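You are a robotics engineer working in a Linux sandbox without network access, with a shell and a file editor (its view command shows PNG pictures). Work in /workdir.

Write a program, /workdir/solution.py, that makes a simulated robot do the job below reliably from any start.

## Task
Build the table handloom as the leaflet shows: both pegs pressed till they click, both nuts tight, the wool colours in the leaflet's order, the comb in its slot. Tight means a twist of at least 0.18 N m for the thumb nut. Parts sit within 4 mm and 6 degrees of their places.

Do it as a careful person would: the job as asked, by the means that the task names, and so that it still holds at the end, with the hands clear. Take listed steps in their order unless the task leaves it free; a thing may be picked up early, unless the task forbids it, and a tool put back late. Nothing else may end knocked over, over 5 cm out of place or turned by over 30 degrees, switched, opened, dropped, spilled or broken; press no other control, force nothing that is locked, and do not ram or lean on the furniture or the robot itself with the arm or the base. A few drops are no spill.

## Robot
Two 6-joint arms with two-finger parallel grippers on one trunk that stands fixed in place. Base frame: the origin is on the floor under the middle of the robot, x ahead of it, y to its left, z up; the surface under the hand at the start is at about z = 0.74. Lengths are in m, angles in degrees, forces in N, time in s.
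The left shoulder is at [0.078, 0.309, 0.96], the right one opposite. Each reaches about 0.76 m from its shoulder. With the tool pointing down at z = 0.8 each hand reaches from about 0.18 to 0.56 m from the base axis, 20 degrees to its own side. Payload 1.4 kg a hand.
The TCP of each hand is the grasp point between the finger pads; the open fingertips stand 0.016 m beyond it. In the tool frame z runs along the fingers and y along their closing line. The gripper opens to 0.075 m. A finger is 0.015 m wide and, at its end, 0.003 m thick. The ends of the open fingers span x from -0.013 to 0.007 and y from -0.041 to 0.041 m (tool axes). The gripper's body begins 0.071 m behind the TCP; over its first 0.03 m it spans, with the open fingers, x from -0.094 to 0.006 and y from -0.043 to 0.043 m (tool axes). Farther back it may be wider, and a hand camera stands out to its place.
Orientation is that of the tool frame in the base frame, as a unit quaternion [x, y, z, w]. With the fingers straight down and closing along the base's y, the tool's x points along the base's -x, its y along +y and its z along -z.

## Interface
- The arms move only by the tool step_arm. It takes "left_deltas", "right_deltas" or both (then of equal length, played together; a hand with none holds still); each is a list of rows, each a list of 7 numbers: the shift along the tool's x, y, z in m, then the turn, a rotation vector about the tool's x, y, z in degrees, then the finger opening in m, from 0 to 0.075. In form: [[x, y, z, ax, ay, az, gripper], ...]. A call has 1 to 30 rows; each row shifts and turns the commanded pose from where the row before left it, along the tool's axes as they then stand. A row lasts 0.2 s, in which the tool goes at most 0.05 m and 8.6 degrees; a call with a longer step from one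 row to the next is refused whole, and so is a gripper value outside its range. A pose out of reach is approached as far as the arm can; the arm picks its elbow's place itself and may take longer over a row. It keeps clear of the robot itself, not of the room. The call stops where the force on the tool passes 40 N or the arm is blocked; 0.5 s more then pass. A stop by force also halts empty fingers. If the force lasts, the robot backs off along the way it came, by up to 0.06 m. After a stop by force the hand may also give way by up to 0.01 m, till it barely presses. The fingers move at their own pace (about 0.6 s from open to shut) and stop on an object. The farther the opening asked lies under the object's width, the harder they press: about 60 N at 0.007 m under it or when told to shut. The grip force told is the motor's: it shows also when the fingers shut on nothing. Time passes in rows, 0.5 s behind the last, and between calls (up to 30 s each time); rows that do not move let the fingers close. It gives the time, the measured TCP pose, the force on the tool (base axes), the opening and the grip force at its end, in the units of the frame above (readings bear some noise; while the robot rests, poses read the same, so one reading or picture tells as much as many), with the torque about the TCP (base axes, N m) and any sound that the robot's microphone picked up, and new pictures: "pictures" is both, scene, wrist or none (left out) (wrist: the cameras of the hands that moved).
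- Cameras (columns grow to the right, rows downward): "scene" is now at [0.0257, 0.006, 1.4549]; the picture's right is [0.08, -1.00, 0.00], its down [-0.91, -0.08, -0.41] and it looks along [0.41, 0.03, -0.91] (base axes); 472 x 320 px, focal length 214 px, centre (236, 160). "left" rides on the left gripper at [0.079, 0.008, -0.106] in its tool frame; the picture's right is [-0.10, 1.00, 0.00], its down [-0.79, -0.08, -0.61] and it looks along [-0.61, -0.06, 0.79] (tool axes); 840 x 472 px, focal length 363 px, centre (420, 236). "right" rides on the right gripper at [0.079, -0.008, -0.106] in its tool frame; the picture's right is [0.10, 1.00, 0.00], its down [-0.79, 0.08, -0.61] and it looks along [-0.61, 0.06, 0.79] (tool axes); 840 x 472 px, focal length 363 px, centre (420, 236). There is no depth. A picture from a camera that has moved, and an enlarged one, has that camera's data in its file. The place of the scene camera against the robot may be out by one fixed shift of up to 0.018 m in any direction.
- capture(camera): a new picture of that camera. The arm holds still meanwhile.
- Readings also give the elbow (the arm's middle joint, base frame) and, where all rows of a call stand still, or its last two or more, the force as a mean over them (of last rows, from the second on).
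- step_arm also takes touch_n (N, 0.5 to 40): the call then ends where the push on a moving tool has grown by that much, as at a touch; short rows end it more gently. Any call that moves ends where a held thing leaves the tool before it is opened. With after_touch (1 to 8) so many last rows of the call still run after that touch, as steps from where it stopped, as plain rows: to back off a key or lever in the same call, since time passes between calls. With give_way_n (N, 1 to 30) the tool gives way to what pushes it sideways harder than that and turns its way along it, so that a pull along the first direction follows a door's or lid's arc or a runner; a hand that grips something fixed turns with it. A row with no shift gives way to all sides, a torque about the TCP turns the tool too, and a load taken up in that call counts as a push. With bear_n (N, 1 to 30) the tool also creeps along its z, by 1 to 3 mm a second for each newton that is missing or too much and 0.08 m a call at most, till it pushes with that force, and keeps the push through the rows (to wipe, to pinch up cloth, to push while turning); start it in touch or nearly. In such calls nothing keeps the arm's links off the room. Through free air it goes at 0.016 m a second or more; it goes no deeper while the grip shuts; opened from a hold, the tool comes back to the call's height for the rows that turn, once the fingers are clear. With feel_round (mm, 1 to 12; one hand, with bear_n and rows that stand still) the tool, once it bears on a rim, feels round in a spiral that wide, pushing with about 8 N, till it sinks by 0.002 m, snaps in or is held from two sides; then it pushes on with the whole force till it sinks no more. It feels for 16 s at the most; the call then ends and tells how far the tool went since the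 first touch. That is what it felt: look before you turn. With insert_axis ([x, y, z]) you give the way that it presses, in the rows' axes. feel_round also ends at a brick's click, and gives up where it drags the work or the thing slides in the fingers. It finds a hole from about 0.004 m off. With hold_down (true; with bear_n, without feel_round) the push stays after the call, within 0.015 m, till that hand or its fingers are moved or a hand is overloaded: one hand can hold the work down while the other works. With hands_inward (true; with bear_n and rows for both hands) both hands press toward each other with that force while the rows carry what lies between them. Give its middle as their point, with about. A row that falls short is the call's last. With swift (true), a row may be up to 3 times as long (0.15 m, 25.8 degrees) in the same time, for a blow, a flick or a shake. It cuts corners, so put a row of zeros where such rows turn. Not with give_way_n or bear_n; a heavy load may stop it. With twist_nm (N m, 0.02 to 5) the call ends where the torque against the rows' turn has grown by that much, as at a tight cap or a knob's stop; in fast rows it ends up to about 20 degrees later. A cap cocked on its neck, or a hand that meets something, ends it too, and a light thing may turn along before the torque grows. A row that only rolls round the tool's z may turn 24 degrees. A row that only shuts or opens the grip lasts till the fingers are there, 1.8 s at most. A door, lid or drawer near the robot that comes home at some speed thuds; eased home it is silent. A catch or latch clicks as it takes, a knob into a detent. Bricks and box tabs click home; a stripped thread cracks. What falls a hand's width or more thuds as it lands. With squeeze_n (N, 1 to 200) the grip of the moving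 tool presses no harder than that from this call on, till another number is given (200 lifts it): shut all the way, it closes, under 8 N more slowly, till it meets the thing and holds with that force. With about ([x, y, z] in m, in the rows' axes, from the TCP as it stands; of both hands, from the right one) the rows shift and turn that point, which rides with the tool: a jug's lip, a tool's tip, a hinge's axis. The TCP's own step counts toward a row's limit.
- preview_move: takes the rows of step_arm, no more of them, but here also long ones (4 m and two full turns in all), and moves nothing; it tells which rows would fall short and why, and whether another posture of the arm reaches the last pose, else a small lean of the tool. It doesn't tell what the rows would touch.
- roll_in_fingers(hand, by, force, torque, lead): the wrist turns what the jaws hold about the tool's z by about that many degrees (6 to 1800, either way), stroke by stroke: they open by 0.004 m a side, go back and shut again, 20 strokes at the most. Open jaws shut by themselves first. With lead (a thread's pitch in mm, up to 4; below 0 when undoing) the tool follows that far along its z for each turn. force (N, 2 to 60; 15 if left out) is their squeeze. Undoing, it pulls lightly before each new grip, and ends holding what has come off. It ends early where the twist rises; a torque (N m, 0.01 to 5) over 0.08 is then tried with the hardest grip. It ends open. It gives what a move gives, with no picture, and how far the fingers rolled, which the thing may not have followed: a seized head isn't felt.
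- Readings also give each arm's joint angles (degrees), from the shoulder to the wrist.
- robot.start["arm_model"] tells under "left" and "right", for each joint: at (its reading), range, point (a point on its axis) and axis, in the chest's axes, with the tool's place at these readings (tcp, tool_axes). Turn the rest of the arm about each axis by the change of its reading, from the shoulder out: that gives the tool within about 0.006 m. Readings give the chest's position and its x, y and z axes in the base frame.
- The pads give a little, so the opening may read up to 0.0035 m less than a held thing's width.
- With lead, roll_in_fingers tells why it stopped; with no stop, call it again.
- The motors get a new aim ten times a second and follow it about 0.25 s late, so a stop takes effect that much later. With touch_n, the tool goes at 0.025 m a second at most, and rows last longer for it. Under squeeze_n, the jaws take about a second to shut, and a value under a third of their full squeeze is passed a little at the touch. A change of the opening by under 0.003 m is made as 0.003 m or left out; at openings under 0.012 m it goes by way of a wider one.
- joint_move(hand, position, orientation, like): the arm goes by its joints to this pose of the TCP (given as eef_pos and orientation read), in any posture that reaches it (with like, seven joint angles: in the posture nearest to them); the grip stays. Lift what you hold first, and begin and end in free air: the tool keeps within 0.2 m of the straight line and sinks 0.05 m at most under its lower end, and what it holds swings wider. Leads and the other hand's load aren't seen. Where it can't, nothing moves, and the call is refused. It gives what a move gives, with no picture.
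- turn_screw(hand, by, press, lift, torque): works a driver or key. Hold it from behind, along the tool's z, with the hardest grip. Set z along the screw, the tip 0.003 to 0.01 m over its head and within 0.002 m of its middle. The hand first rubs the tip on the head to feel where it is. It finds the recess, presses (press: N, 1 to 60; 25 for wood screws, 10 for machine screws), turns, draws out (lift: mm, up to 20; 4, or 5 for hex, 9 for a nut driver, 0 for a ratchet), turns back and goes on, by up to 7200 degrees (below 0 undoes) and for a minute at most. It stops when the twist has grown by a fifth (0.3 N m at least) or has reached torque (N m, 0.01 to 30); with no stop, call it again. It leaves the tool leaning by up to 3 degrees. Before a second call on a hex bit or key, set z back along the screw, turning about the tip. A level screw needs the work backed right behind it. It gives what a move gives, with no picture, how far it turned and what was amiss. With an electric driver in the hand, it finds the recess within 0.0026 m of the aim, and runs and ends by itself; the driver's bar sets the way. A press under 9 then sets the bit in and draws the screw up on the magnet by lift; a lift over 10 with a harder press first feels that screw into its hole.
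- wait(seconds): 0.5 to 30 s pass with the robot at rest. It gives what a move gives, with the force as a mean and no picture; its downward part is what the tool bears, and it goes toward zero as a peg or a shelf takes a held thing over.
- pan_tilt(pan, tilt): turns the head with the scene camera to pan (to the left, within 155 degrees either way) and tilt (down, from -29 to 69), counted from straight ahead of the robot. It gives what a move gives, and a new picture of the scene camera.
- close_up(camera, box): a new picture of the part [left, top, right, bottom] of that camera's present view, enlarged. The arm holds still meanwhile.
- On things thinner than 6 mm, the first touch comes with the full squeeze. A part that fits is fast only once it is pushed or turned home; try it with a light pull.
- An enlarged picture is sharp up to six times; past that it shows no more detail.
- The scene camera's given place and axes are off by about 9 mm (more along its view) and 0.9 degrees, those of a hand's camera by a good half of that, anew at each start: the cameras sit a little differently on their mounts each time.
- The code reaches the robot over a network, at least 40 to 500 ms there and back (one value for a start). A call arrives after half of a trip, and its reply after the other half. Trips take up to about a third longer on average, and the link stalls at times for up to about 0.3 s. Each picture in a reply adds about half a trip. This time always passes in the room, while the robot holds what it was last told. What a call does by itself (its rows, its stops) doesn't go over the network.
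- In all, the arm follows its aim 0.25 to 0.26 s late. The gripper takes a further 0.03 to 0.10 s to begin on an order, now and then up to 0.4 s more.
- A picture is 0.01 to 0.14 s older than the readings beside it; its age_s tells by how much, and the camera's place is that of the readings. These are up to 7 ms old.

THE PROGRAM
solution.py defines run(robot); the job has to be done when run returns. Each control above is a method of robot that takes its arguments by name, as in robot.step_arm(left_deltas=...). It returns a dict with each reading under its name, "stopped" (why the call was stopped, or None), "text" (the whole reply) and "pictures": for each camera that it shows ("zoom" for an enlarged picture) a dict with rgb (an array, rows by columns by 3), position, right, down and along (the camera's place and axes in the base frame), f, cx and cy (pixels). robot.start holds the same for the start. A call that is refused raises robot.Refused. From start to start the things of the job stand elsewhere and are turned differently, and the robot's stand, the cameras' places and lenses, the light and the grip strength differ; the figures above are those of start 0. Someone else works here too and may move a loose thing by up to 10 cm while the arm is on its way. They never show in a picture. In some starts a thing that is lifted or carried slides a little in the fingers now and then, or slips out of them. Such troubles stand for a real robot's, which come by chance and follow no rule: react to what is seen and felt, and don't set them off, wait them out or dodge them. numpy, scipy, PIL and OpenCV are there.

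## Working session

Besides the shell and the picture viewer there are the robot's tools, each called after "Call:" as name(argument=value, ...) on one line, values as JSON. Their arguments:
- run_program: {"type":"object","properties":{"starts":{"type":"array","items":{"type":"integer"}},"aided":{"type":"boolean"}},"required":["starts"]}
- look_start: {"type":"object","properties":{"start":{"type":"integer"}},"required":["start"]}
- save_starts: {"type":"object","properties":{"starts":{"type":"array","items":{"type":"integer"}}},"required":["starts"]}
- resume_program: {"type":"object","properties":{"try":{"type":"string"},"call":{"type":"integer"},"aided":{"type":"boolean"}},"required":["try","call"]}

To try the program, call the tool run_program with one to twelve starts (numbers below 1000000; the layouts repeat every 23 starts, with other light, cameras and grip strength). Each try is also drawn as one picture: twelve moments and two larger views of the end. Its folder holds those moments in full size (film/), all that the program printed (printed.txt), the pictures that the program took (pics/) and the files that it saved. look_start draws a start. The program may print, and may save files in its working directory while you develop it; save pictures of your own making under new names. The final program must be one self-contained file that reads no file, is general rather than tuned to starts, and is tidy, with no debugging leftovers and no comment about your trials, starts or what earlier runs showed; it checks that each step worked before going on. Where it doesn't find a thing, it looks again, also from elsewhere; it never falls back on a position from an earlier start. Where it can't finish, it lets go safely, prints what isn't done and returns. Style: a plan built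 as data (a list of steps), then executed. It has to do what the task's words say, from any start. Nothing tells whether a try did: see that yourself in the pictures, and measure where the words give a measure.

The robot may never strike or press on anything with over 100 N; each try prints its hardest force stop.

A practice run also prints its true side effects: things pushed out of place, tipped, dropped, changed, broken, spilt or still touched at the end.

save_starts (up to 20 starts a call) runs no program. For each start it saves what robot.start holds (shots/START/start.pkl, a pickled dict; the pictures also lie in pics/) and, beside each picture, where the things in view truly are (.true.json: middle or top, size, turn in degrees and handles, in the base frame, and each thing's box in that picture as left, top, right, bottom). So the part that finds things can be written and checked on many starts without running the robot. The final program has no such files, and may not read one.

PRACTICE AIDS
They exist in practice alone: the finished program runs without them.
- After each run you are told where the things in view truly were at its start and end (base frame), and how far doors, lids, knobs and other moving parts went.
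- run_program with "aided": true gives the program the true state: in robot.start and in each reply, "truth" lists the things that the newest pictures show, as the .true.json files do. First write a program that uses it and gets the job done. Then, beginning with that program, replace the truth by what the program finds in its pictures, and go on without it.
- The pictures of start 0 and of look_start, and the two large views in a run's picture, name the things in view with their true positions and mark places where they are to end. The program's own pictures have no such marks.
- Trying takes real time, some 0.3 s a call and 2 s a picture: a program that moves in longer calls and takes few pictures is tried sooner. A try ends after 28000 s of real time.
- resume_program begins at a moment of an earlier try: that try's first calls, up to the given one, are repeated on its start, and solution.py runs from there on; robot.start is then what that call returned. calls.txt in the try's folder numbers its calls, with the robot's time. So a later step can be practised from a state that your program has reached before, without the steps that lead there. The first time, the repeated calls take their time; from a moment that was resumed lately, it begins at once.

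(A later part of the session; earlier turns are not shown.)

```bash
cd /workdir && cat src/65_grips.py src/70_hands.py
```

```text
# ---------------------------------------------------------------- grips

ROUND = [rot(UP * a) @ X for a in np.radians(np.arange(0, 180, 15))]
FLATS = [rot(Y * a) @ X for a in np.radians(np.arange(0, 180, 45))]
BACK = .045   # how far a hand stands back from a grip before it goes in and after it lets go

# Where a part may be pinched: the point, the closing lines, the width there, and how much that grip is disliked.
PINCHES = {
    'upright': [((-.0135, 0, z + .003), [X], .057, .1 * abs(k - 1)) for k, z in enumerate(SEATS)] + [((0, 0, .018), [X], .03, .3)]
               + [((0, 0, z), [Y], .016, abs(z - .11) * 3) for z in (.07, .11, .13, .15)],
    'rail': [((0, y, .007), [X], .0234, abs(y) * 6) for y in (-.054, -.027, 0, .027, .054)]
            + [((0, y, .007), [UP], RAIL, .8) for y in (-.085, .085)],
    'beam': [((0, y, 0), FLATS, .023, abs(y) * 10) for y in (-.085, -.045, 0, .045, .085)],
    'heddle': [((0, y, 0), FLATS, .016, abs(y) * 10) for y in (-.085, -.045, 0, .045, .085)],
    'comb': [((0, 0, z), [X, Y], .018, abs(z - .06) * 10) for z in (.046, .06, .074)] + [((0, 0, .03), [Y], .0435, 0)],
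    'nut': [((0, 0, .014), ROUND, .0292, 0), ((0, 0, .007), ROUND, .0292, 1), ((0, 0, .009), [UP], .018, 1)],
    'peg': [((0, 0, .016), ROUND, .022, 0), ((0, 0, .042), ROUND, .022, .6), ((0, 0, .0245), [UP], .049, 1)],
    'bobbin': [((0, 0, z), ROUND, .022, 0) for z in (.004, .032)] + [((0, 0, .018), [UP], .036, 1)],
}
# The turns that leave a part as it is.
HALF = [SAME, turn('z', 180)]
SPUN = [turn('z', a) for a in range(0, 360, 15)]
ROLLED = [T @ turn('y', a) for T in HALF for a in range(0, 360, 45)]
ALIKE = {'upright': [SAME], 'rail': HALF, 'comb': HALF, 'beam': ROLLED, 'heddle': ROLLED, 'nut': SPUN, 'peg': SPUN,
         'bobbin': SPUN + [shift(z=.036) @ turn('x', 180) @ T for T in SPUN]}


class Grips:
    """Ways to hold a part: the tool's poses in its frame, each with the pinched point, the width and a cost."""

    def __init__(self, G, points, widths, costs):
        self.G, self.points, self.widths, self.costs = (np.array(a, float) for a in (G, points, widths, costs))

    @classmethod
    def at(cls, pinches, depths=((.002, 0), (.008, .15))):
        rows = []
        for point, axes, width, cost in pinches:
            for y in [*axes, *-np.array(axes)]:
                for a in np.radians(np.arange(0, 360, 10)):
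                    z = rot(y * a) @ unit(np.cross(y, UP if abs(y[2]) < .9 else X))
                    rows += [(pose(np.c_[np.cross(y, z), y, z], point - z * depth), point, width, cost + extra)
                             for depth, extra in depths]
        return cls(*zip(*rows))

    def __getitem__(self, chosen):
        return Grips(*(a[np.atleast_1d(chosen)] for a in (self.G, self.points, self.widths, self.costs)))

    def __len__(self):
        return len(self.G)

    def off_floor(self, lying, floor):
        """Those that suit the part at this pose, raised so that the fingertips clear the floor."""
        T = lying @ self.G
        tips = T[:, 2, 3] + T[:, 2, 2] * .0155 - np.abs(T[:, 2, 0]) * .008 - np.abs(T[:, 2, 1]) * (self.widths / 2 + .012)
        rise = np.maximum(floor + .0025 - tips, 0)
        T[:, 2, 3] += rise
        return Grips(inv(lying) @ T, self.points, self.widths, self.costs + 40 * rise)[np.flatnonzero(rise < .0065)]


class Station:
    """Where a hand takes or leaves a part: the poses the part may have there, and the moves it makes from there.

    The fingers need that much play round the part, and 'upright' is the cost of a level hand.
    """

    def __init__(self, bench, part, poses, way, play, upright=0.):
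        self.part, self.poses, self.way, self.play, self.upright = part, np.array(poses), way, play, upright
        self.rooms = {}
        self.obstacles = Obstacles(bench.fixtures(part))

    def costs(self, arm, grips):
        """How awkward each grip is for the arm, at each pose."""
        T = self.poses @ grips.G[:, None]
        cost = np.where(T[..., 2, 2] < .3, self.upright * (1 + T[..., 2, 2]), np.inf)
        for W, M in [(SAME, SAME), (SAME, shift(z=-BACK))] + [(W, SAME) for W in self.way]:
            good = np.isfinite(cost)
            cost[good] += arm.strain(W @ T[good] @ M) / 2
        good, skin = np.isfinite(cost), arm.gripper(.075).skin
        skin = skin[skin[:, 2] < -.05]
        skin = np.c_[skin, np.ones(len(skin))][ConvexHull(skin).vertices]
        cost[good] += np.where((T[good][:, 2] @ skin.T).min(1) < TABLE + .022, np.inf, 0)
        return cost

    def crowding(self, arm, grip, k):
        """How hemmed in the hand is with that grip, at the k-th pose: endless if it would touch something."""
        G, width = grip.G[0], grip.widths[0]
        T = self.poses[k] @ G
        key = arm, (T.round(4) + 0).tobytes(), width
        if key not in self.rooms:
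            hand = arm.gripper(min(width + self.play, .075))
            room = .012 if clearance(arm.gripper(width + .006), G, self.part.shape, SAME) > 0 else 0
            for U in [T, T @ shift(z=-BACK / 2), T @ shift(z=-BACK)] + [W @ T for W in self.way]:
                if room > .001:
                    room = self.obstacles.clearance([(hand, U)] + arm.limbs(U)[1:], room, .001)
            self.rooms[key] = (1 - room / .012) ** 2 if room > .001 else np.inf
        return self.rooms[key]

    def ranked(self, arm, grips, costs=None, limit=np.inf):
        """The grips that work here, about the best first: cost, grip and the number of the pose."""
        costs = self.costs(arm, grips) + grips.costs[:, None] if costs is None else costs
        for flat in np.argsort(costs, None)[:min((costs < limit).sum(), 1500)]:
            i, k = np.unravel_index(flat, costs.shape)
            crowding = self.crowding(arm, grips[i], k)
            if crowding < np.inf:
                yield costs[i, k], crowding, grips[i], k

    def best(self, arm, grips, before=None, limit=np.inf):
        """The best of the grips here, and at the station before if there is one: cost, grip and the number of the pose."""
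        costs, best = None, (limit, None, None)
        if before:
            first = before.costs(arm, grips)[:, 0] + grips.costs
            good = np.flatnonzero(np.isfinite(first))
            grips = grips[good]
            costs = self.costs(arm, grips) + first[good, None]
        for cost, crowding, grip, k in self.ranked(arm, grips, costs, limit):
            if cost >= best[0]:
                break
            cost += crowding + (before.crowding(arm, grip, 0) if before else 0)
            if cost < best[0]:
                best = cost, grip, k
        return best


# ---------------------------------------------------------------- handling

class Hands(Bench):
    """Takes parts up, passes them from hand to hand and lets them go."""

    PLAY = .02   # how much wider than a part the fingers open to go round it

    def __init__(self, robot, kit):
        super().__init__(robot, kit)
        self.grips = {kind: Grips.at(pinches) for kind, pinches in PINCHES.items()}
        self.doubted = set()   # the parts that have been missed in passing
        self.troubles = 0

    def opening(self, arm, part, width, T, play):
        """The opening with which the fingers, going to or from T, keep clearest both of the part and of all else."""
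        other = self.other(arm)
        obstacles = Obstacles(self.fixtures(part) + [(other.gripper(), other.T)])
        room = lambda w: obstacles.clearance([(arm.gripper(w), T @ shift(z=-back)) for back in (0, BACK)])
        return float(max(np.minimum(width + np.linspace(play, .007, 5), .075), key=lambda w: min((w - width) / 2, room(w) + .002)))

    def reach(self, arm, part, grip):
        """Brings the open fingers round the part, looking on the way whether it and its neighbours are still there."""
        G, other = grip.G[0], self.other(arm)
        arm.opening = self.opening(arm, part, grip.widths[0], part.T @ G, self.PLAY)
        self.travel(arm, part.T @ G @ shift(z=-BACK))
        planned = part.T
        for back in (BACK, BACK / 2):
            arm.settle(part.T @ G @ shift(z=-back), .002, 2)
            views = [a.lens.view() for a in ([arm, other] if part.carrier else [arm])]
            match = self.look(views + ([self.head.view(part.points, .05)] if back == BACK else []), part)
            if not match:
                raise Missing(part)
            if norm(gap(planned, part.T)[:3]) > .015:
                raise Trouble(f'the {part.name} has been moved')
            for near in set(self.known) - self.doubted - {part}:
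                if not near.fitted and match.misses(near, .35, arm.lens):
                    self.doubted.add(near)
                    raise Missing(near)
        arm.settle(part.T @ G @ shift(z=-BACK / 2), .0015, 2)
        goal = part.T @ G
        arm.exit = [goal @ shift(z=-BACK)]
        self.check(arm, arm.follow([goal], .008, 3., free=False))
        if norm(gap(arm.T, goal)[:3]) > .006:
            raise Trouble(f'the fingers do not go round the {part.name}')
        arm.settle(goal, .0015, 2)

    def pinch(self, arm, part, grip, force=60):
        """Shuts the fingers, and makes sure that they have met the part."""
        opening = arm.opening
        arm.grip(0., squeeze_n=force)
        if abs(arm.width - grip.widths[0] + .001) > .004:
            arm.grip(opening)
            raise Trouble(f'the fingers have not got the {part.name}')
        arm.grasped, arm.exit = arm.width, []

    def take(self, arm, part, grip):
        """Grips the part, which then rides with the hand, centred and squared by the fingers."""
        self.reach(arm, part, grip)
        self.pinch(arm, part, grip)
        rel = inv(arm.T) @ part.T
        point, across = apply(rel, grip.points[0]), rel[:3, :3] @ grip.G[0, :3, 1]
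        rel = nudge(rel, np.r_[-point * Y, np.cross(across, Y)], point)
        part.put(arm, arm.T @ rel, (1.5, .4, 1.5), (.8, 2, .8), point * (1, 0, 1))
        part.leeway = np.c_[spread((5, 0, 5), (0, 10, 0), rel[:3, 3] - point * (1, 0, 1)), part.lengthwise(.012)]
        arm.held, part.grip = part, grip

    def pick(self, arm, part, grip):
        part.source = np.r_[part.middle[:2], part.points[:, 2].min()]
        self.take(arm, part, grip)
        self.check(arm, arm.follow([shift(z=BACK) @ arm.T], .012))
        if not self.look([arm.lens.view()], part):
            raise Missing(part)

    def let_go(self, arm, part):
        """Opens the fingers as far as there is room, and draws the hand back along them."""
        arm.held, arm.grasped, arm.exit, T = None, 0., [], arm.T
        arm.grip(self.opening(arm, part, arm.width + .001, T, .028))
        self.check(arm, arm.follow([T @ shift(z=-BACK)], .012))

    @staticmethod
    def present_grip(part):
        return Grips([inv(part.rel)], part.grip.points, part.grip.widths, [0])

    def meeting(self, giver, grip, part, offers, space):
        """The best of the offered grips for the other hand to take the part over by: cost, grip and the part's pose.

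        The two hands' fingers stay that much space apart.
        """
        taker, rng, best = self.other(giver), np.random.default_rng(self.troubles), (np.inf, None, None)
        first = Obstacles([(giver.gripper(min(grip.widths[0] + play, .075)), grip.G[0] @ shift(z=-back))
                           for play, back in ((0, 0), (self.PLAY, 0), (self.PLAY, BACK))])
        hands = np.tile(SAME, (5000, 1, 1))
        hands[:, :3, :3] = Rotation.random(len(hands), rng).as_matrix()
        hands[:, :3, 3] = rng.uniform((self.edge + .06, -.16, .86), (.54, .16, 1.12), (len(hands), 3))
        strain = giver.strain(hands) + giver.strain(hands @ shift(z=-BACK))
        poses, strain = hands[strain < 1] @ inv(grip.G[0]), (strain + 4 * (hands[:, 2, 3] - .86))[strain < 1]
        fixtures = Obstacles(self.fixtures(part))
        for cost, offer in offers:
            G, width = offer.G[0], min(offer.widths[0] + self.PLAY, .075)
            if cost >= best[0]:
                break
            if first.clearance([(taker.gripper(width), G @ shift(z=-back)) for back in (0, BACK)], .01, space) < space:
                continue
            total = cost + (strain + taker.strain(poses @ G) + taker.strain(poses @ G @ shift(z=-BACK))) / 2
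            for i in np.argsort(total)[:25]:
                if total[i] >= best[0]:
                    break
                a, b = poses[i] @ grip.G[0], poses[i] @ G
                one, two = [(giver.gripper(.075), a)] + giver.limbs(a)[1:], [(taker.gripper(width), b)] + taker.limbs(b)[1:]
                low = min(apply(T, shape.skin)[:, 2].min() for shape, T in one + two)
                if low > TABLE + .06 and min(fixtures.clearance(one + two + [(part.shape, poses[i])], least=.025),
                                             Obstacles(one[1:]).clearance(two), Obstacles(two[1:]).clearance(one)) > .025:
                    best = total[i], offer, poses[i]
        return best

    def offers(self, arm, part, station):
        """Grips with which this arm could bring the part to the station, the best first."""
        found = itertools.islice(station.ranked(arm, self.grips[part.kind]), 150)
        return sorted(((cost + crowding, grip) for cost, crowding, grip, _ in found), key=lambda f: f[0])

    def hand_over(self, part, station, limit):
        """Passes the part to the other hand, and tells whether there was a way to that costs less than the limit."""
        giver = part.carrier
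        taker = self.other(giver)
        offers = self.offers(taker, part, station)
        cost, grip, T = min((self.meeting(giver, self.present_grip(part), part, [(cost + extra, grip) for cost, grip in offers], space)
                             for space, extra in ((.007, 0), (.003, 1))), key=lambda found: found[0])
        if cost < limit:
            self.travel(giver, T @ inv(part.rel))
            self.take(taker, part, grip)
            self.let_go(giver, part)
            if not self.look([arm.lens.view() for arm in self.arms], part):
                raise Missing(part)
        return cost < limit

    def first_grip(self, part, T, station, passing=False, play=PLAY):
        """Cost, arm and grip for picking the part up at T, so that it gets to the station in that hand or by passing it on."""
        source = Station(self, part, [T], [shift(z=BACK)], play)
        grips, best = self.grips[part.kind].off_floor(T, apply(T, part.shape.skin)[:, 2].min()), (np.inf, None, None)
        for arm in self.arms:
            cost, grip, _ = station.best(arm, grips, source, best[0])
            if grip:
                best = cost, arm, grip
        for arm in self.arms if passing and best[0] > 2.5 else []:
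            offers = self.offers(self.other(arm), part, station)
            for cost, crowding, grip, _ in itertools.islice(source.ranked(arm, grips), 25):
                if offers and 1.5 + cost + crowding + offers[0][0] < best[0]:
                    cost += 1.5 + crowding + self.meeting(arm, grip, part, offers, .004 if part.kind in SMALL else .008)[0]
                    if cost < best[0]:
                        best = cost, arm, grip
        return best

    # Setting parts down on the way

    def deck_spots(self):
        return apply(self.base.T, [(-.056, y, DECK) for y in (-.046, .046)])

    def table_spots(self, part):
        """Where the part was picked up, and places near it where the cloth is bare."""
        grid, size = self.survey.grid(.01, TABLE), int(200 * part.shape.radius) + 3
        bare = cv2.erode(self.survey.cloth(grid).astype(np.uint8), np.ones((size, size), np.uint8), borderValue=0) > 0
        spots = grid[::4, ::4][(bare & (grid[..., 0] > self.edge + .06))[::4, ::4]]
        return [part.source, *spots[np.argsort(np.linalg.norm(spots - part.middle, axis=1))[:12]]]

    def lying(self, part, spots, ways=None):
        """The free poses in which the part can be laid on these spots, in so many of the ways that it may lie."""
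        poses = []
        for R, period in RESTS[part.kind][1][:ways]:
            x, y, _ = apply(R, part.shape.middle)
            rest = shift(-x, -y, -apply(R, part.shape.skin)[:, 2].min()) @ R
            poses += [shift(*spot) @ T @ rest for spot in spots for T in (SPUN[::2] if period else [SAME])]
        others = Obstacles(self.fixtures(part, self.base))
        return [T for T in poses if others.clearance([(part.shape, T)], .01, .008) > .008]

    def halt(self, part, poses):
        """A station for setting the part down in one of these poses."""
        return Station(self, part, np.reshape([T @ U for T in poses for U in ALIKE[part.kind][::2]], (-1, 4, 4)), [shift(z=.03)], .012)

    def set_down(self, part, station):
        """Puts the held part down at the station, and tells whether the hand could reach there."""
        arm = part.carrier
        _, grip, k = station.best(arm, self.present_grip(part))
        if grip:
            T = station.poses[k]
            self.travel(arm, shift(z=.03) @ T @ inv(part.rel))
            self.look([arm.lens.view()])
            arm.settle(shift(z=.01) @ T @ inv(part.rel), .0015, 3)
            self.check(arm, arm.follow([shift(z=-.002) @ T @ inv(part.rel)], .004, 2., free=False))
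            part.lay(shift(*part.T[:2, 3] - T[:2, 3]) @ T, 3, 3)
            self.let_go(arm, part)
        return bool(grip)

    def put_away(self, part):
        if not any(self.set_down(part, self.halt(part, self.lying(part, self.table_spots(part), ways))) for ways in (1, None)):
            raise Trouble(f'the {part.name} cannot be put down')

    # Getting a part to its station

    def first_move(self, part, T, station):
        """Cost, arm, grip and halt for picking the part up at T. A small part may be stood on the base, to be taken anew."""
        move = *self.first_grip(part, T, station, part.kind not in SMALL), None
        if part.kind in SMALL and move[0] > 3.5 and not self.stands_on_deck(part, T):
            deck = self.halt(part, self.lying(part, self.deck_spots(), 1))
            move = min(move, (*self.first_grip(part, T, deck), deck), key=lambda m: m[0])
        return move

    def stands_on_deck(self, part, T):
        return any((T @ U)[2, 2] > .9 and norm((T @ U)[:3, 3] - spot) < .015 for U in ALIKE[part.kind] for spot in self.deck_spots())

    def turning_move(self, part, station):
        """The like for a part that lies the wrong way or in a tight place: its halt is to lay it where there is a move from."""
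        part.source = np.r_[part.middle[:2], part.points[:, 2].min()]
        first = lambda poses: self.first_grip(part, part.T, self.halt(part, poses), play=.009)
        for spot in [*self.table_spots(part)[::2], *self.deck_spots()]:
            useful = (T for T in self.lying(part, [spot]) if first([T])[0] < 4 and self.first_move(part, T, station)[0] < 5)
            poses = list(itertools.islice(useful, 3))
            if poses:
                return *first(poses), self.halt(part, poses)
        return np.inf, None, None, None

    def best_move(self, part, station):
        """The first move for a lying part; the more roundabout ways are tried only where the plain ones are poor."""
        moves, small = [self.first_move(part, part.T, station)], part.kind in SMALL
        if small and moves[0][0] > 4:
            moves.append((*self.first_grip(part, part.T, station, True), None))
        if all(move[0] > (5 if small else 9) for move in moves):
            moves.append(self.turning_move(part, station))
        return min(moves, key=lambda move: move[0])

    def fetch(self, part, station):
        """Gets the part into a hand that can bring it to the station, and tells in which of the poses there."""
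        for _ in range(5):
            halt = None
            if not part.carrier:
                _, arm, grip, halt = self.best_move(part, station)
                if not grip:
                    break
                self.pick(arm, part, grip)
            cost, _, k = station.best(part.carrier, self.present_grip(part))
            if cost > 4 and (halt and self.set_down(part, halt) or self.hand_over(part, station, cost - 1.5)):
                continue
            if cost < np.inf:
                return k
            self.put_away(part)
        raise Trouble(f'no hand can bring the {part.name} to its place')
```

```bash
cd /workdir && cat src/75_fitter.py src/90_plan.py; cat dev/full.py dev/build.py
```

```text
# ---------------------------------------------------------------- steering parts home

class Fitter(Hands):
    """Steers a held part into its place by sight: its own hand's camera, the other hand's and the head's."""

    def __init__(self, robot, kit):
        super().__init__(robot, kit)
        self.placed = {}    # the fitted parts, by the names of their places
        self.job = None     # the part that is on its way in, the name of its place and its goal
        self.focus = None   # the point that the cameras attend to

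    def views(self, part):
        near = [arm for arm in self.arms if norm(arm.T[:3, 3] - self.focus) < .3]
        return [arm.lens.view(self.focus[None], .1) for arm in near] + [self.head.view(np.vstack([part.points, self.focus]))]

    def offset(self, part, goal):
        """Looks, and tells how far the part is from its goal."""
        match = self.look(self.views(part), part)
        if not match:
            raise Missing(part)
        counts, shares = np.transpose([match.share(p) for p in (self.base, *self.placed.values())])
        if counts @ shares < max(15, .5 * counts.sum()):
            raise Missing(self.base)
        return gap(goal(), part.T)

    def align(self, part, goal, way, within=.0006, tries=3):
        """Steers the held part to its goal, shifted by the way."""
        for nth in range(tries + 1):
            e = self.offset(part, goal) - np.r_[way, 0, 0, 0]
            if nth == tries or norm(e[:2]) < 1.4 * within and abs(e[2]) < 3 * within and norm(e[3:]) < 20 * within:
                break
            self.check(part.carrier, part.carrier.settle(shift(*way) @ goal() @ inv(part.rel), within, 6, part.rel))
        if norm(e[:3]) > .006:
            raise Trouble(f'the {part.name} cannot be brought over its place')

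    def enter(self, part, goal, rim, depth):
        """Lowers the held part by that depth past the rim. Where it lands on the rim, it is eased across to the hole."""
        arm, trim = part.carrier, np.zeros(6)
        self.check(arm, arm.follow([shift(z=rim - depth) @ goal() @ inv(part.rel)], .002, 1., free=False))
        for force in np.minimum(.6 * np.arange(1, 10), 3):
            e = self.offset(part, goal)
            if e[2] < rim - .6 * depth:
                return True
            if norm(e[:2]) > .005:
                break
            trim -= e * (1, 1, 0, .5, .5, .5)
            T = shift(z=e[2] - .002) @ goal()
            self.check(arm, arm.press(nudge(T, trim) @ inv(part.rel), T[:3, 3], -UP * force, .004))
        self.check(arm, arm.follow([shift(z=rim + .008) @ goal() @ inv(part.rel)], .006, 2., free=False))
        return False

    def insert(self, part, goal, rim, depth=.005):
        self.align(part, goal, UP * (rim + .008), .0015, 1)
        for _ in range(4):
            self.align(part, goal, UP * (rim + .003))
            if self.enter(part, goal, rim, depth):
                return
        raise Trouble(f'the {part.name} does not go in')

    def lower(self, part, goal, forces, click=False):
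        """Brings the held part down to its goal, pressing with these forces in turn till it is there, or till it clicks."""
        arm = part.carrier
        self.check(arm, arm.follow([goal() @ inv(part.rel)], .004, 1., free=False))
        for force in forces:
            reply = arm.press(shift(z=gap(goal(), part.T)[2]) @ goal() @ inv(part.rel), part.T[:3, 3], -UP * force)
            self.check(arm, reply)
            clicked = click and re.search('heard.*(snap|click)', reply['text'])
            home = clicked or self.offset(part, goal)[2] < .0013
            if clicked or home and not click:
                break
        self.check(arm, arm.follow([arm.T], .01, 2., free=False))
        if not home:
            raise Trouble(f'the {part.name} does not go home')

    def loose(self, kind, colour=None):
        """The part of that kind to be fitted next."""
        parts = [part for part in self.parts if part.kind == kind and not part.fitted and colour in (None, part.colour)]
        seen = [part for part in parts if part in self.known]
        if not seen:
            raise Missing(parts[0])
        return min(seen, key=lambda part: (not part.carrier, norm(part.middle - self.base.middle)))

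    @contextlib.contextmanager
    def placing(self, name, part, place, way, upright=1., focus=(0, 0, 0), drop=0.):
        """Fetches the part, carries it to the start of its way in and sets the other hand to watch.

        Yields the part's goal. Once the caller has seated it there, lets go; it may then slide down by the drop.
        """
        alike, way = ALIKE[part.kind], [shift(*self.base.T[:3, :3] @ w) for w in way]
        station = Station(self, part, [shift(z=drop) @ place() @ T for T in alike], way, .012, upright)
        turned = alike[self.fetch(part, station)]
        arm, goal = part.carrier, lambda: shift(z=drop) @ place() @ turned
        coming = [W @ goal() @ inv(part.rel) for W in [*way, SAME]]
        self.travel(arm, shift(z=.005) @ coming[0])
        self.job = part, name, lambda: place() @ turned
        self.focus = apply(way[-1] @ shift(z=drop) @ place(), np.multiply(focus, (1, -arm.sign, 1)))
        self.watch(self.other(arm), self.focus, (coming[-1] @ arm.lens.rel)[:3, 3], [coming[-1] @ shift(z=-BACK)] + coming)
        try:
            yield goal
        except Trouble:
            offset = gap(goal(), part.T)[:2]
            nearest = np.argmin([norm(W[:2, 3] - offset) for W in way])
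            arm.exit = [W @ goal() @ inv(part.rel) for W in way[nearest::-1]]
            raise
        part.put(self.base, shift(z=-drop) @ part.T, 1, 1)
        self.let_go(arm, part)
        if not self.confirm():
            raise Trouble(f'the {part.name} has not stayed in its place')

    def confirm(self):
        """Looks for the part of the job at its goal. If it sits there, it counts as fitted from now on."""
        part, name, goal = self.job
        rod = part.kind in ('beam', 'heddle')
        part.put(self.base, goal(), 1, (.6, 6 if rod else .6, .6))
        part.leeway = spread((1.5, 1.5, 5), (2, 15 if rod else 2, 1))
        if not self.look(self.views(part), part):
            part.lose()
            return False
        e = gap(goal(), part.T)
        if norm(e[:3]) > .0037 or norm(e[3:] - rod * (e[3:] @ part.T[:3, 1]) * part.T[:3, 1]) > .07:
            return False
        part.put(self.base, part.T, *SETTLED.get(part.kind, (0, 0)))
        part.fitted, self.placed[name], self.job = True, part, None
        return True


# ---------------------------------------------------------------- the plan

LEFT, RIGHT = 1, -1
WOOLS = ['red', 'blue', 'cream', 'green', 'yellow', 'black']   # the leaflet's order, from left to right
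TRIES = 8

# The parts, in the order in which they are looked for: what is most easily told from the rest comes first.
KIT = [('base',), ('heddle',), *[('bobbin', colour) for colour in ('red', 'blue', 'green', 'yellow', 'black', 'cream')],
       *[(kind,) for kind in ('beam', 'beam', 'rail', 'upright', 'upright', 'comb', 'nut', 'nut', 'peg', 'peg')]]

PLAN = [
    ('take_stock',), ('know_hands',), ('draw_base',),
    ('stand_upright', LEFT), ('stand_upright', RIGHT),
    ('press_peg', LEFT), ('press_peg', RIGHT),
    ('hang_rod', 'beam', 0), ('hang_rod', 'heddle', 1), ('hang_rod', 'beam', 2),
    ('lay_rail',),
    ('set_nut', RIGHT), ('tighten_nut', RIGHT), ('set_nut', LEFT), ('tighten_nut', LEFT),
    *[('set_bobbin', colour, pin) for pin, colour in enumerate(WOOLS)],
    ('slot_comb',),
    ('inspect',),
]


def run(robot):
    builder = Builder(robot, KIT)
    for nth, step in enumerate(PLAN):
        try:
            builder.carry_out(*step)
        except (Trouble, robot.Refused) as trouble:
            builder.stand_down()
            print(f'Stopped: {trouble}. Not done:', *(' '.join(map(str, rest)) + ';' for rest in PLAN[nth:]))
            return
    print('The loom is built.')

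# ---- dev wrapper: the whole plan with log and checkpoints
_offset=Fitter.offset
def offset(self,part,goal):
    e=_offset(self,part,goal); log('   offset',part.name,e*MM); return e
Fitter.offset=offset
_recover=Builder.recover
def recover(self,trouble):
    log('!!! TROUBLE',repr(trouble),' <- '.join('%s:%d'%(f.name,f.lineno) for f in traceback.extract_tb(trouble.__traceback__)[::-1][:5])); TROUBLES.append('%d %s'%(ROBOT.n,trouble))
    try: _recover(self,trouble)
    except Trouble as e:
        log('!!! in recovery',repr(e),' <- '.join('%s:%d'%(f.name,f.lineno) for f in traceback.extract_tb(e.__traceback__)[::-1][:5])); raise
    log('recovered; unknown:',[p.name for p in self.parts if p not in self.known])
Builder.recover=recover
_pinch=Hands.pinch
def pinch(self,arm,part,grip,force=60):
    try: _pinch(self,arm,part,grip,force)
    finally: log('   pinch',arm.side,part.name,'tilt %d'%angle(arm.T[:3,2],-UP),'width %.1f of %.1f'%(arm.width*1e3,grip.widths[0]*1e3))
Hands.pinch=pinch
_confirm=Fitter.confirm
def confirm(self):
    part,name,goal=self.job; ok=_confirm(self)
    log('   confirm',name,ok,gap(goal(),part.T)*MM if part.rel is not None else None); return ok
Fitter.confirm=confirm
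_wring=Builder.wring
def wring(self,arm,hand):
    send=arm.send; tw=[]
    def s2(*a,**k):
        r=send(*a,**k); tw.append(arm.torque[2]); return r
    arm.send=s2
    try: ok=_wring(self,arm,hand)
    finally: del arm.send
    log('   wring',ok,' '.join('%.2f'%t for t in tw)); return ok
Builder.wring=wring
_route=Bench.route
def route(self,arm,goal):
    t=time.process_time(); p=_route(self,arm,goal); t=time.process_time()-t
    if t>3 or p is None or len(p)>70: log('   route',arm.side,'%.0fs'%t,p and len(p))
    return p
Bench.route=route
_examine=Bench.examine
def examine(self,part,poses):
    log('   examine',part.name,[(tuple(int(v) for v in T[:3,3]*1000),tuple(int(round(v)) for v in T[2,:3])) for T in poses])
    _examine(self,part,poses)
    log('   examined',part.name,None if part.rel is None else (part.middle*1000,part.T[2,:3]*10))
Bench.examine=examine
_set_down=Hands.set_down
def set_down(self,part,station):
    ok=_set_down(self,part,station); log('   set_down',part.name,ok,part.middle*1000); return ok
Hands.set_down=set_down
TROUBLES=[]
LAST=99
def leaflet(b):
    from PIL import Image
    Image.fromarray(b.survey.view.rgb).save('survey.jpg',quality=85)
    u,v=b.head.frame.pixel(apply(inv(b.head.T),(.74,b.base.middle[1]-.13,.8)))
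    Image.fromarray(stitch([b.head.picture([float(a) for a in (u+k*84-85,v-30,u+k*84,v+27.6)]) for k in (0,1)])['rgb']).save('leaflet.png')
def run(robot):
    b=restore(robot)
    if b is None: b=Builder(ROBOT,KIT); b.nth=0
    else:
        b.survey=Survey(b.head)
    try:
        while b.nth<min(len(PLAN),LAST):
            step=PLAN[b.nth]; log('##### STEP',b.nth,step)
            try: b.carry_out(*step)
            except (Trouble,robot.Refused) as e:
                log('GAVE UP',traceback.format_exc()); b.stand_down(); print('Stopped at',b.nth,step,e); break
            if b.nth==0: log('edge',b.edge); log('unknown:',[p.name for p in b.parts if p not in b.known])
            b.nth+=1; checkpoint(b,'s%02d'%b.nth)
    except Exception:
        log(traceback.format_exc()); print(traceback.format_exc()[-300:])
    print('calls',ROBOT.n,'real %.0f'%(time.time()-T00),'troubles',TROUBLES)
"""usage: build.py [checkpoint.pkl] [extra dev files...]  -> solution.py"""
import glob,sys,base64,zlib
src=''.join(open(f).read() for f in sorted(glob.glob('/workdir/src/*.py')))
args=sys.argv[1:]
if args:
    ck=[a for a in args if a.endswith('.pkl')]
    src+='\nCHECKPOINT=%r\n'%(base64.b64encode(zlib.compress(open(ck[0],'rb').read())).decode() if ck else '')
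    for f in ['/workdir/dev/draw.py','/workdir/dev/hooks.py']+[a for a in args if a.endswith('.py')]: src+='\n'+open(f).read()
open('/workdir/solution.py','w').write(src.rstrip()+'\n')
compile(src,'solution.py','exec')
```

```bash
cd /workdir && cat src/80_builder.py
```

```text
# ---------------------------------------------------------------- the steps

class Builder(Fitter):
    """The steps of the job. A side is 1 for left and -1 for right."""

    def know_hands(self):
        for arm in self.arms:
            self.know_hand(arm)
        if len(self.known) < len(self.parts):
            self.search()

    # The base

    def parking(self):
        """A pose for the base on bare cloth, square to the robot and near enough for both hands to work from above."""
        survey, base, step = self.survey, self.base, .003
        grid, back = survey.grid(step, TABLE), inv(self.base.T)
        under = base.shape.hides(apply(back, grid.reshape(-1, 3) + UP * .001), (back @ self.head.T)[:3, 3], .008)
        free = cv2.medianBlur((survey.cloth(grid) | under.reshape(grid.shape[:2])).astype(np.uint8), 5)
        nearest = min(part.middle[0] for part in self.known)
        for margin in (.025, .012, .004):
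            size = (2 * (np.array([.078 + .012, .132 + margin]) / step).astype(int) + 1)
            spots = grid[(cv2.erode(free, np.ones(size, np.uint8), borderValue=0) > 0) & (grid[..., 0] > max(nearest, .375))]
            if len(spots) and spots[:, 0].min() < .47:
                return shift(*spots[np.argmin(spots[:, 0] + .4 * np.abs(spots[:, 1]))])
        raise Trouble('there is no room for the base within reach')

    def pin_grips(self, end):
        """Grips on the base's two pins that both hands can keep on its way to that pose."""
        grips = []
        for arm in self.arms:
            stations = [Station(self, self.base, [T], [], self.PLAY, .3) for T in (self.base.T, end)]
            pin = Grips.at([((PEG_X, arm.sign * PEG_Y, .048), ROUND, .0078, 0)]).off_floor(self.base.T, TABLE + DECK)
            skin = arm.gripper(.03).skin
            pin = pin[np.flatnonzero((arm.sign * (pin.G[:, 1] @ np.c_[skin, np.ones(len(skin))].T)).min(1) > .015)]
            grips.append(stations[1].best(arm, pin, stations[0], 4.)[1])
        return grips

    def both(self, paths):
        """Moves both hands at once, through as many poses each."""
        reply = run_rows(self.robot, **{arm.side + '_deltas': arm.rows([arm.reading_for(T) for T in path], .05, 8.5)
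                                        for arm, path in zip(self.arms, paths)})
        for arm in self.arms:
            arm.after(reply)
        for arm in self.arms:
            self.check(arm, reply)

    def slide_base(self, goal):
        """With a hand on each pin, slides the base to the goal, and eases off again."""
        base = self.base
        holds, aim = [inv(base.T) @ arm.T for arm in self.arms], base.T
        for _ in range(3):
            way = gap(base.T, goal) * (1, 1, 0, 0, 0, 1)
            if norm(way[:2]) > .004 or abs(way[5]) > .02:
                path = between(aim, nudge(aim, way), .012, 2)[:30]
                self.both([[T @ G for T in path] for G in holds])
                left, right = (apply(arm.T @ inv(G), (PEG_X, arm.sign * PEG_Y, 0)) for arm, G in zip(self.arms, holds))
                x, y, _ = left - right
                base.lay(shift(*(left + right)[:2] / 2, TABLE) @ turn('z', np.degrees(np.arctan2(-x, y))) @ shift(-PEG_X), 3, 2)
                aim = path[-1]
        self.both([[nudge(aim @ G, gap(aim @ G, arm.T) * k) for k in (.3, .6, .9)] for arm, G in zip(self.arms, holds)])

    def draw_base(self):
        """Brings the base to where both hands reach all of the loom."""
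        base, goal = self.base, self.parking()
        for _ in range(5):
            way = gap(base.T, goal) * (1, 1, 0, 0, 0, 1)
            if norm(way[:2]) < .015 and abs(way[5]) < .09:
                return
            for share in (1, .6, .3):
                end = nudge(base.T, way * share)
                grips = self.pin_grips(end)
                if all(grips):
                    break
            else:
                raise Trouble('the base cannot be reached')
            for arm, grip in zip(self.arms, grips):
                self.reach(arm, base, grip)
                self.pinch(arm, base, grip, 30)
            self.slide_base(end)
            for arm in self.arms:
                self.let_go(arm, base)
            if not self.look([arm.lens.view() for arm in self.arms], base):
                raise Missing(base)
            base.lay(base.T, 1, .7)
        raise Trouble('the base does not come along')

    # The parts

    def span(self, point):
        """The pose of something that reaches from this point of one upright to that of the other."""
        left, right = (apply(self.placed['upright', side].T, point) for side in (1, -1))
        y = unit(left - right)
        x = unit(np.cross(y, UP))
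        return pose(np.c_[x, y, np.cross(x, y)], (left + right) / 2)

    def stand_upright(self, side):
        part, place = self.loose('upright'), lambda: self.base.T @ shift(POST_X, side * POST_Y, FOOT)
        with self.placing(('upright', side), part, place, [(0, 0, .045)]) as goal:
            self.insert(part, goal, DECK - FOOT)
            self.lower(part, goal, (2, 4, 7))

    def press_peg(self, side):
        part, place = self.loose('peg'), lambda: self.base.T @ shift(PEG_X, side * PEG_Y, DECK)
        with self.placing(('peg', side), part, place, [(0, 0, .035)], upright=10) as goal:
            self.insert(part, goal, .018)
            self.lower(part, goal, (4, 8, 14, 20, 28), click=True)

    def hang_rod(self, kind, level):
        part, place = self.loose(kind), lambda: self.span((SEAT_X, 0, SEATS[level] + .005))
        way = np.array([(-.045, 0, .05), (-.033, 0, .02), (0, 0, .02)])
        with self.placing(('rod', level), part, place, way, focus=(0, .1, 0)) as goal:
            self.align(part, goal, self.base.T[:3, :3] @ way[0], .0015, 2)
            for w in way[1:] @ self.base.T[:3, :3].T:
                self.check(part.carrier, part.carrier.follow([shift(*w) @ goal() @ inv(part.rel)], .008, 2.))
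                self.align(part, goal, w, .0009)
            self.lower(part, goal, (1, 2, 3))

    def lay_rail(self):
        part, place = self.loose('rail'), lambda: self.span((0, 0, POST))
        with self.placing(('rail', 0), part, place, [(0, 0, .043)], focus=(0, POST_Y, 0)) as goal:
            self.insert(part, goal, STUD)
            self.lower(part, goal, (2, 4, 7))

    def nut_seat(self, side):
        return self.placed['upright', side].T @ shift(z=POST + RAIL)

    def set_nut(self, side):
        part, place = self.loose('nut'), lambda: self.nut_seat(side) @ shift(z=THREAD)
        with self.placing(('nut', side), part, place, [(0, 0, .022)]) as goal:
            self.insert(part, goal, STUD - RAIL - THREAD, .004)
            self.lower(part, goal, (1, 2, 4))

    def set_bobbin(self, colour, pin):
        part, rail = self.loose('bobbin', colour), self.placed['rail', 0]
        place = lambda: rail.T @ shift(0, PIN_Y[pin] * np.sign(rail.rel[1, 1]), RAIL)
        with self.placing(('bobbin', pin), part, place, [(0, 0, .032)], drop=.01) as goal:
            self.insert(part, goal, .016)
            self.lower(part, goal, (.5, 1.5, 3))

    def slot_comb(self):
        part, place = self.loose('comb'), lambda: self.base.T @ shift(SLOT_X, 0, DECK - SLOT)
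        with self.placing(('comb', 0), part, place, [(0, 0, SLOT + .018)]) as goal:
            self.insert(part, goal, SLOT)
            self.insert(part, goal, SPINE, SPINE)
            self.lower(part, goal, (1.5, 3, 6))

    # Turning a nut

    def nut_grip(self, arm, nut, seat):
        """A grip from which the hand can turn the nut, and by how many degrees."""
        grips = Grips.at([((0, 0, .019), ROUND, .0292, 0)], [(.002, 0)])
        for stroke in (96, 64, 40):
            way = [shift(z=THREAD) @ seat @ turn('z', -a) @ inv(seat) for a in np.linspace(0, stroke, 4)]
            grip = Station(self, nut, [seat], way, .012, 12).best(arm, grips, limit=4.)[1]
            if grip:
                return grip.G[0], stroke
        raise Trouble('the nut cannot be reached')

    def wring(self, arm, hand):
        """Turns the snug nut on with a hard grip, little by little, and tells whether its twist has become high enough.

        Twists count from the first one, which is mostly the joints' friction.
        """
        arm.grip(0., squeeze_n=60)
        twists = []
        for degrees in range(3, 52, 3):
            arm.send(arm.rows([arm.reading_for(hand(degrees))], .02, 1.5) + arm.still(2))
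            twists.append(arm.torque[2])
            if min(twists[-2:]) - twists[0] > 1.7 * TIGHT:
                break
        arm.follow([arm.T], free=False)
        return sorted(twists)[-2] - twists[0] > 1.25 * TIGHT

    def tighten_nut(self, side):
        """Runs the nut down its stud stroke by stroke, then tightens it."""
        nut, arm, seat = self.placed['nut', side], self.arms[side < 0], lambda: self.nut_seat(side)
        G, stroke = self.nut_grip(arm, nut, seat())
        hand = lambda degrees: seat() @ shift(z=height) @ turn('z', -degrees) @ G
        height, angles, snug = gap(seat(), nut.T)[2], np.arange(8, stroke + 1, 8), False
        self.focus, arm.opening = seat()[:3, 3], .041
        self.travel(self.other(arm), self.other(arm).home)
        self.travel(arm, hand(0) @ shift(z=-BACK))
        nut.put(self.base, nut.T, (.4, .4, 1), (.4, .4, 0))
        self.offset(nut, seat)
        arm.settle(hand(0) @ shift(z=-BACK / 2), .001, 3)
        arm.exit = [hand(0) @ shift(z=-BACK)]
        for nth in range(int(360 / stroke * 10)):
            self.check(arm, arm.settle(hand(0), .001, 2))
            if snug or nth % 3 == 0:
                height = max(self.offset(nut, seat)[2], 0)
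                arm.settle(hand(0), .001, 2)
            if snug and height < .001 and self.wring(arm, hand):
                nut.put(self.base, nut.T, 0, 0)
                return self.let_go(arm, nut)
            # till the thread has caught, the nut is pressed down lightly as it turns
            pushes = 3 * (height > THREAD - .0006) * np.sin(np.pi * angles / stroke) ** 2
            path = [arm.pressing(hand(a), nut.T[:3, 3], -UP * push) for a, push in zip(angles, pushes)]
            if not snug:
                arm.opening = 0.
                snug = bool(arm.send(arm.still(2) + arm.rows(path, .02, 8.5) + arm.still(), squeeze_n=20, twist_nm=.15)['stopped'])
                height = max(height - PITCH * stroke / 360, 0)
            else:
                snug = False
            turned = angle((inv(seat()) @ arm.T @ inv(G))[:3, 0], X)
            arm.opening = .041
            arm.send(arm.still() + arm.rows([arm.reading_for(hand(a)) for a in [*angles[angles < turned][::-1], 0]], .02, 8.5))
        raise Trouble('the nut does not come tight')

    # After a trouble, and at the end

    def still_holds(self, arm):
        """Whether the part is in the fingers. If it has moved in them, it is sought anew, and if it cannot be made out, put down."""
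        part = arm.held
        leeway = part.leeway
        for factor in (1, 2, 3.5):
            part.leeway = leeway * factor
            seen = self.look([arm.lens.view(), self.head.view(part.points, .04)], part)
            part.leeway = leeway
            if seen:
                return True
        return False

    def free_hand(self, arm):
        """Draws the hand back from where it was working, with its part if it still has that."""
        part = arm.held
        if part:
            arm.send(arm.still(4))
        if part and not arm.holding:
            arm.held, arm.grasped = None, 0.
            part.lose()
        elif arm.grasped and not part:
            self.let_go(arm, self.base)
        if not arm.held and arm.opening == 0:
            arm.grip(min(arm.width + .012, .075))
        arm.follow([arm.T] + arm.exit, .008, 3., free=False)
        arm.exit = []

    def recover(self, trouble):
        """Frees the hands and finds out anew where things are, so that the step can be tried again."""
        self.troubles += 1
        for arm in self.arms:
            self.free_hand(arm)
        missed = getattr(trouble, 'part', None)
        for arm in self.arms:
            if arm.held and missed is not self.base and self.still_holds(arm):
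                return self.travel(self.other(arm), self.other(arm).home)
            if arm.held:
                self.put_away(arm.held)
        if self.base.rel is None or self.job and self.confirm():
            return
        if missed and missed is not self.base and not missed.fitted:
            missed.lose()
        self.job = None
        self.search()

    def inspect(self):
        """With the hands clear, looks whether all parts are still in their places."""
        for arm in self.arms:
            self.travel(arm, arm.home)
        match = self.match([self.head.view(np.vstack([part.points for part in self.placed.values()]))])
        for part in self.placed.values():
            if match.misses(part, .3):
                raise Trouble(f'the {part.name} has left its place')

    def stand_down(self):
        """Puts down what the hands hold, and takes them out of the way."""
        for arm in self.arms:
            with contextlib.suppress(Trouble, self.robot.Refused):
                self.free_hand(arm)
                if arm.held:
                    self.put_away(arm.held)
        for arm in self.arms:
            with contextlib.suppress(Trouble, self.robot.Refused):
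                if not arm.held:
                    self.travel(arm, arm.home)

    def carry_out(self, step, *arguments):
        """Does one step of the plan, trying again after a trouble."""
        count = len(self.placed)
        for tries_left in range(TRIES, 0, -1):
            try:
                return getattr(self, step)(*arguments)
            except (Trouble, self.robot.Refused) as trouble:
                if tries_left == 1:
                    raise
                with contextlib.suppress(Trouble):
                    self.recover(trouble)
            if len(self.placed) > count:
                return
```

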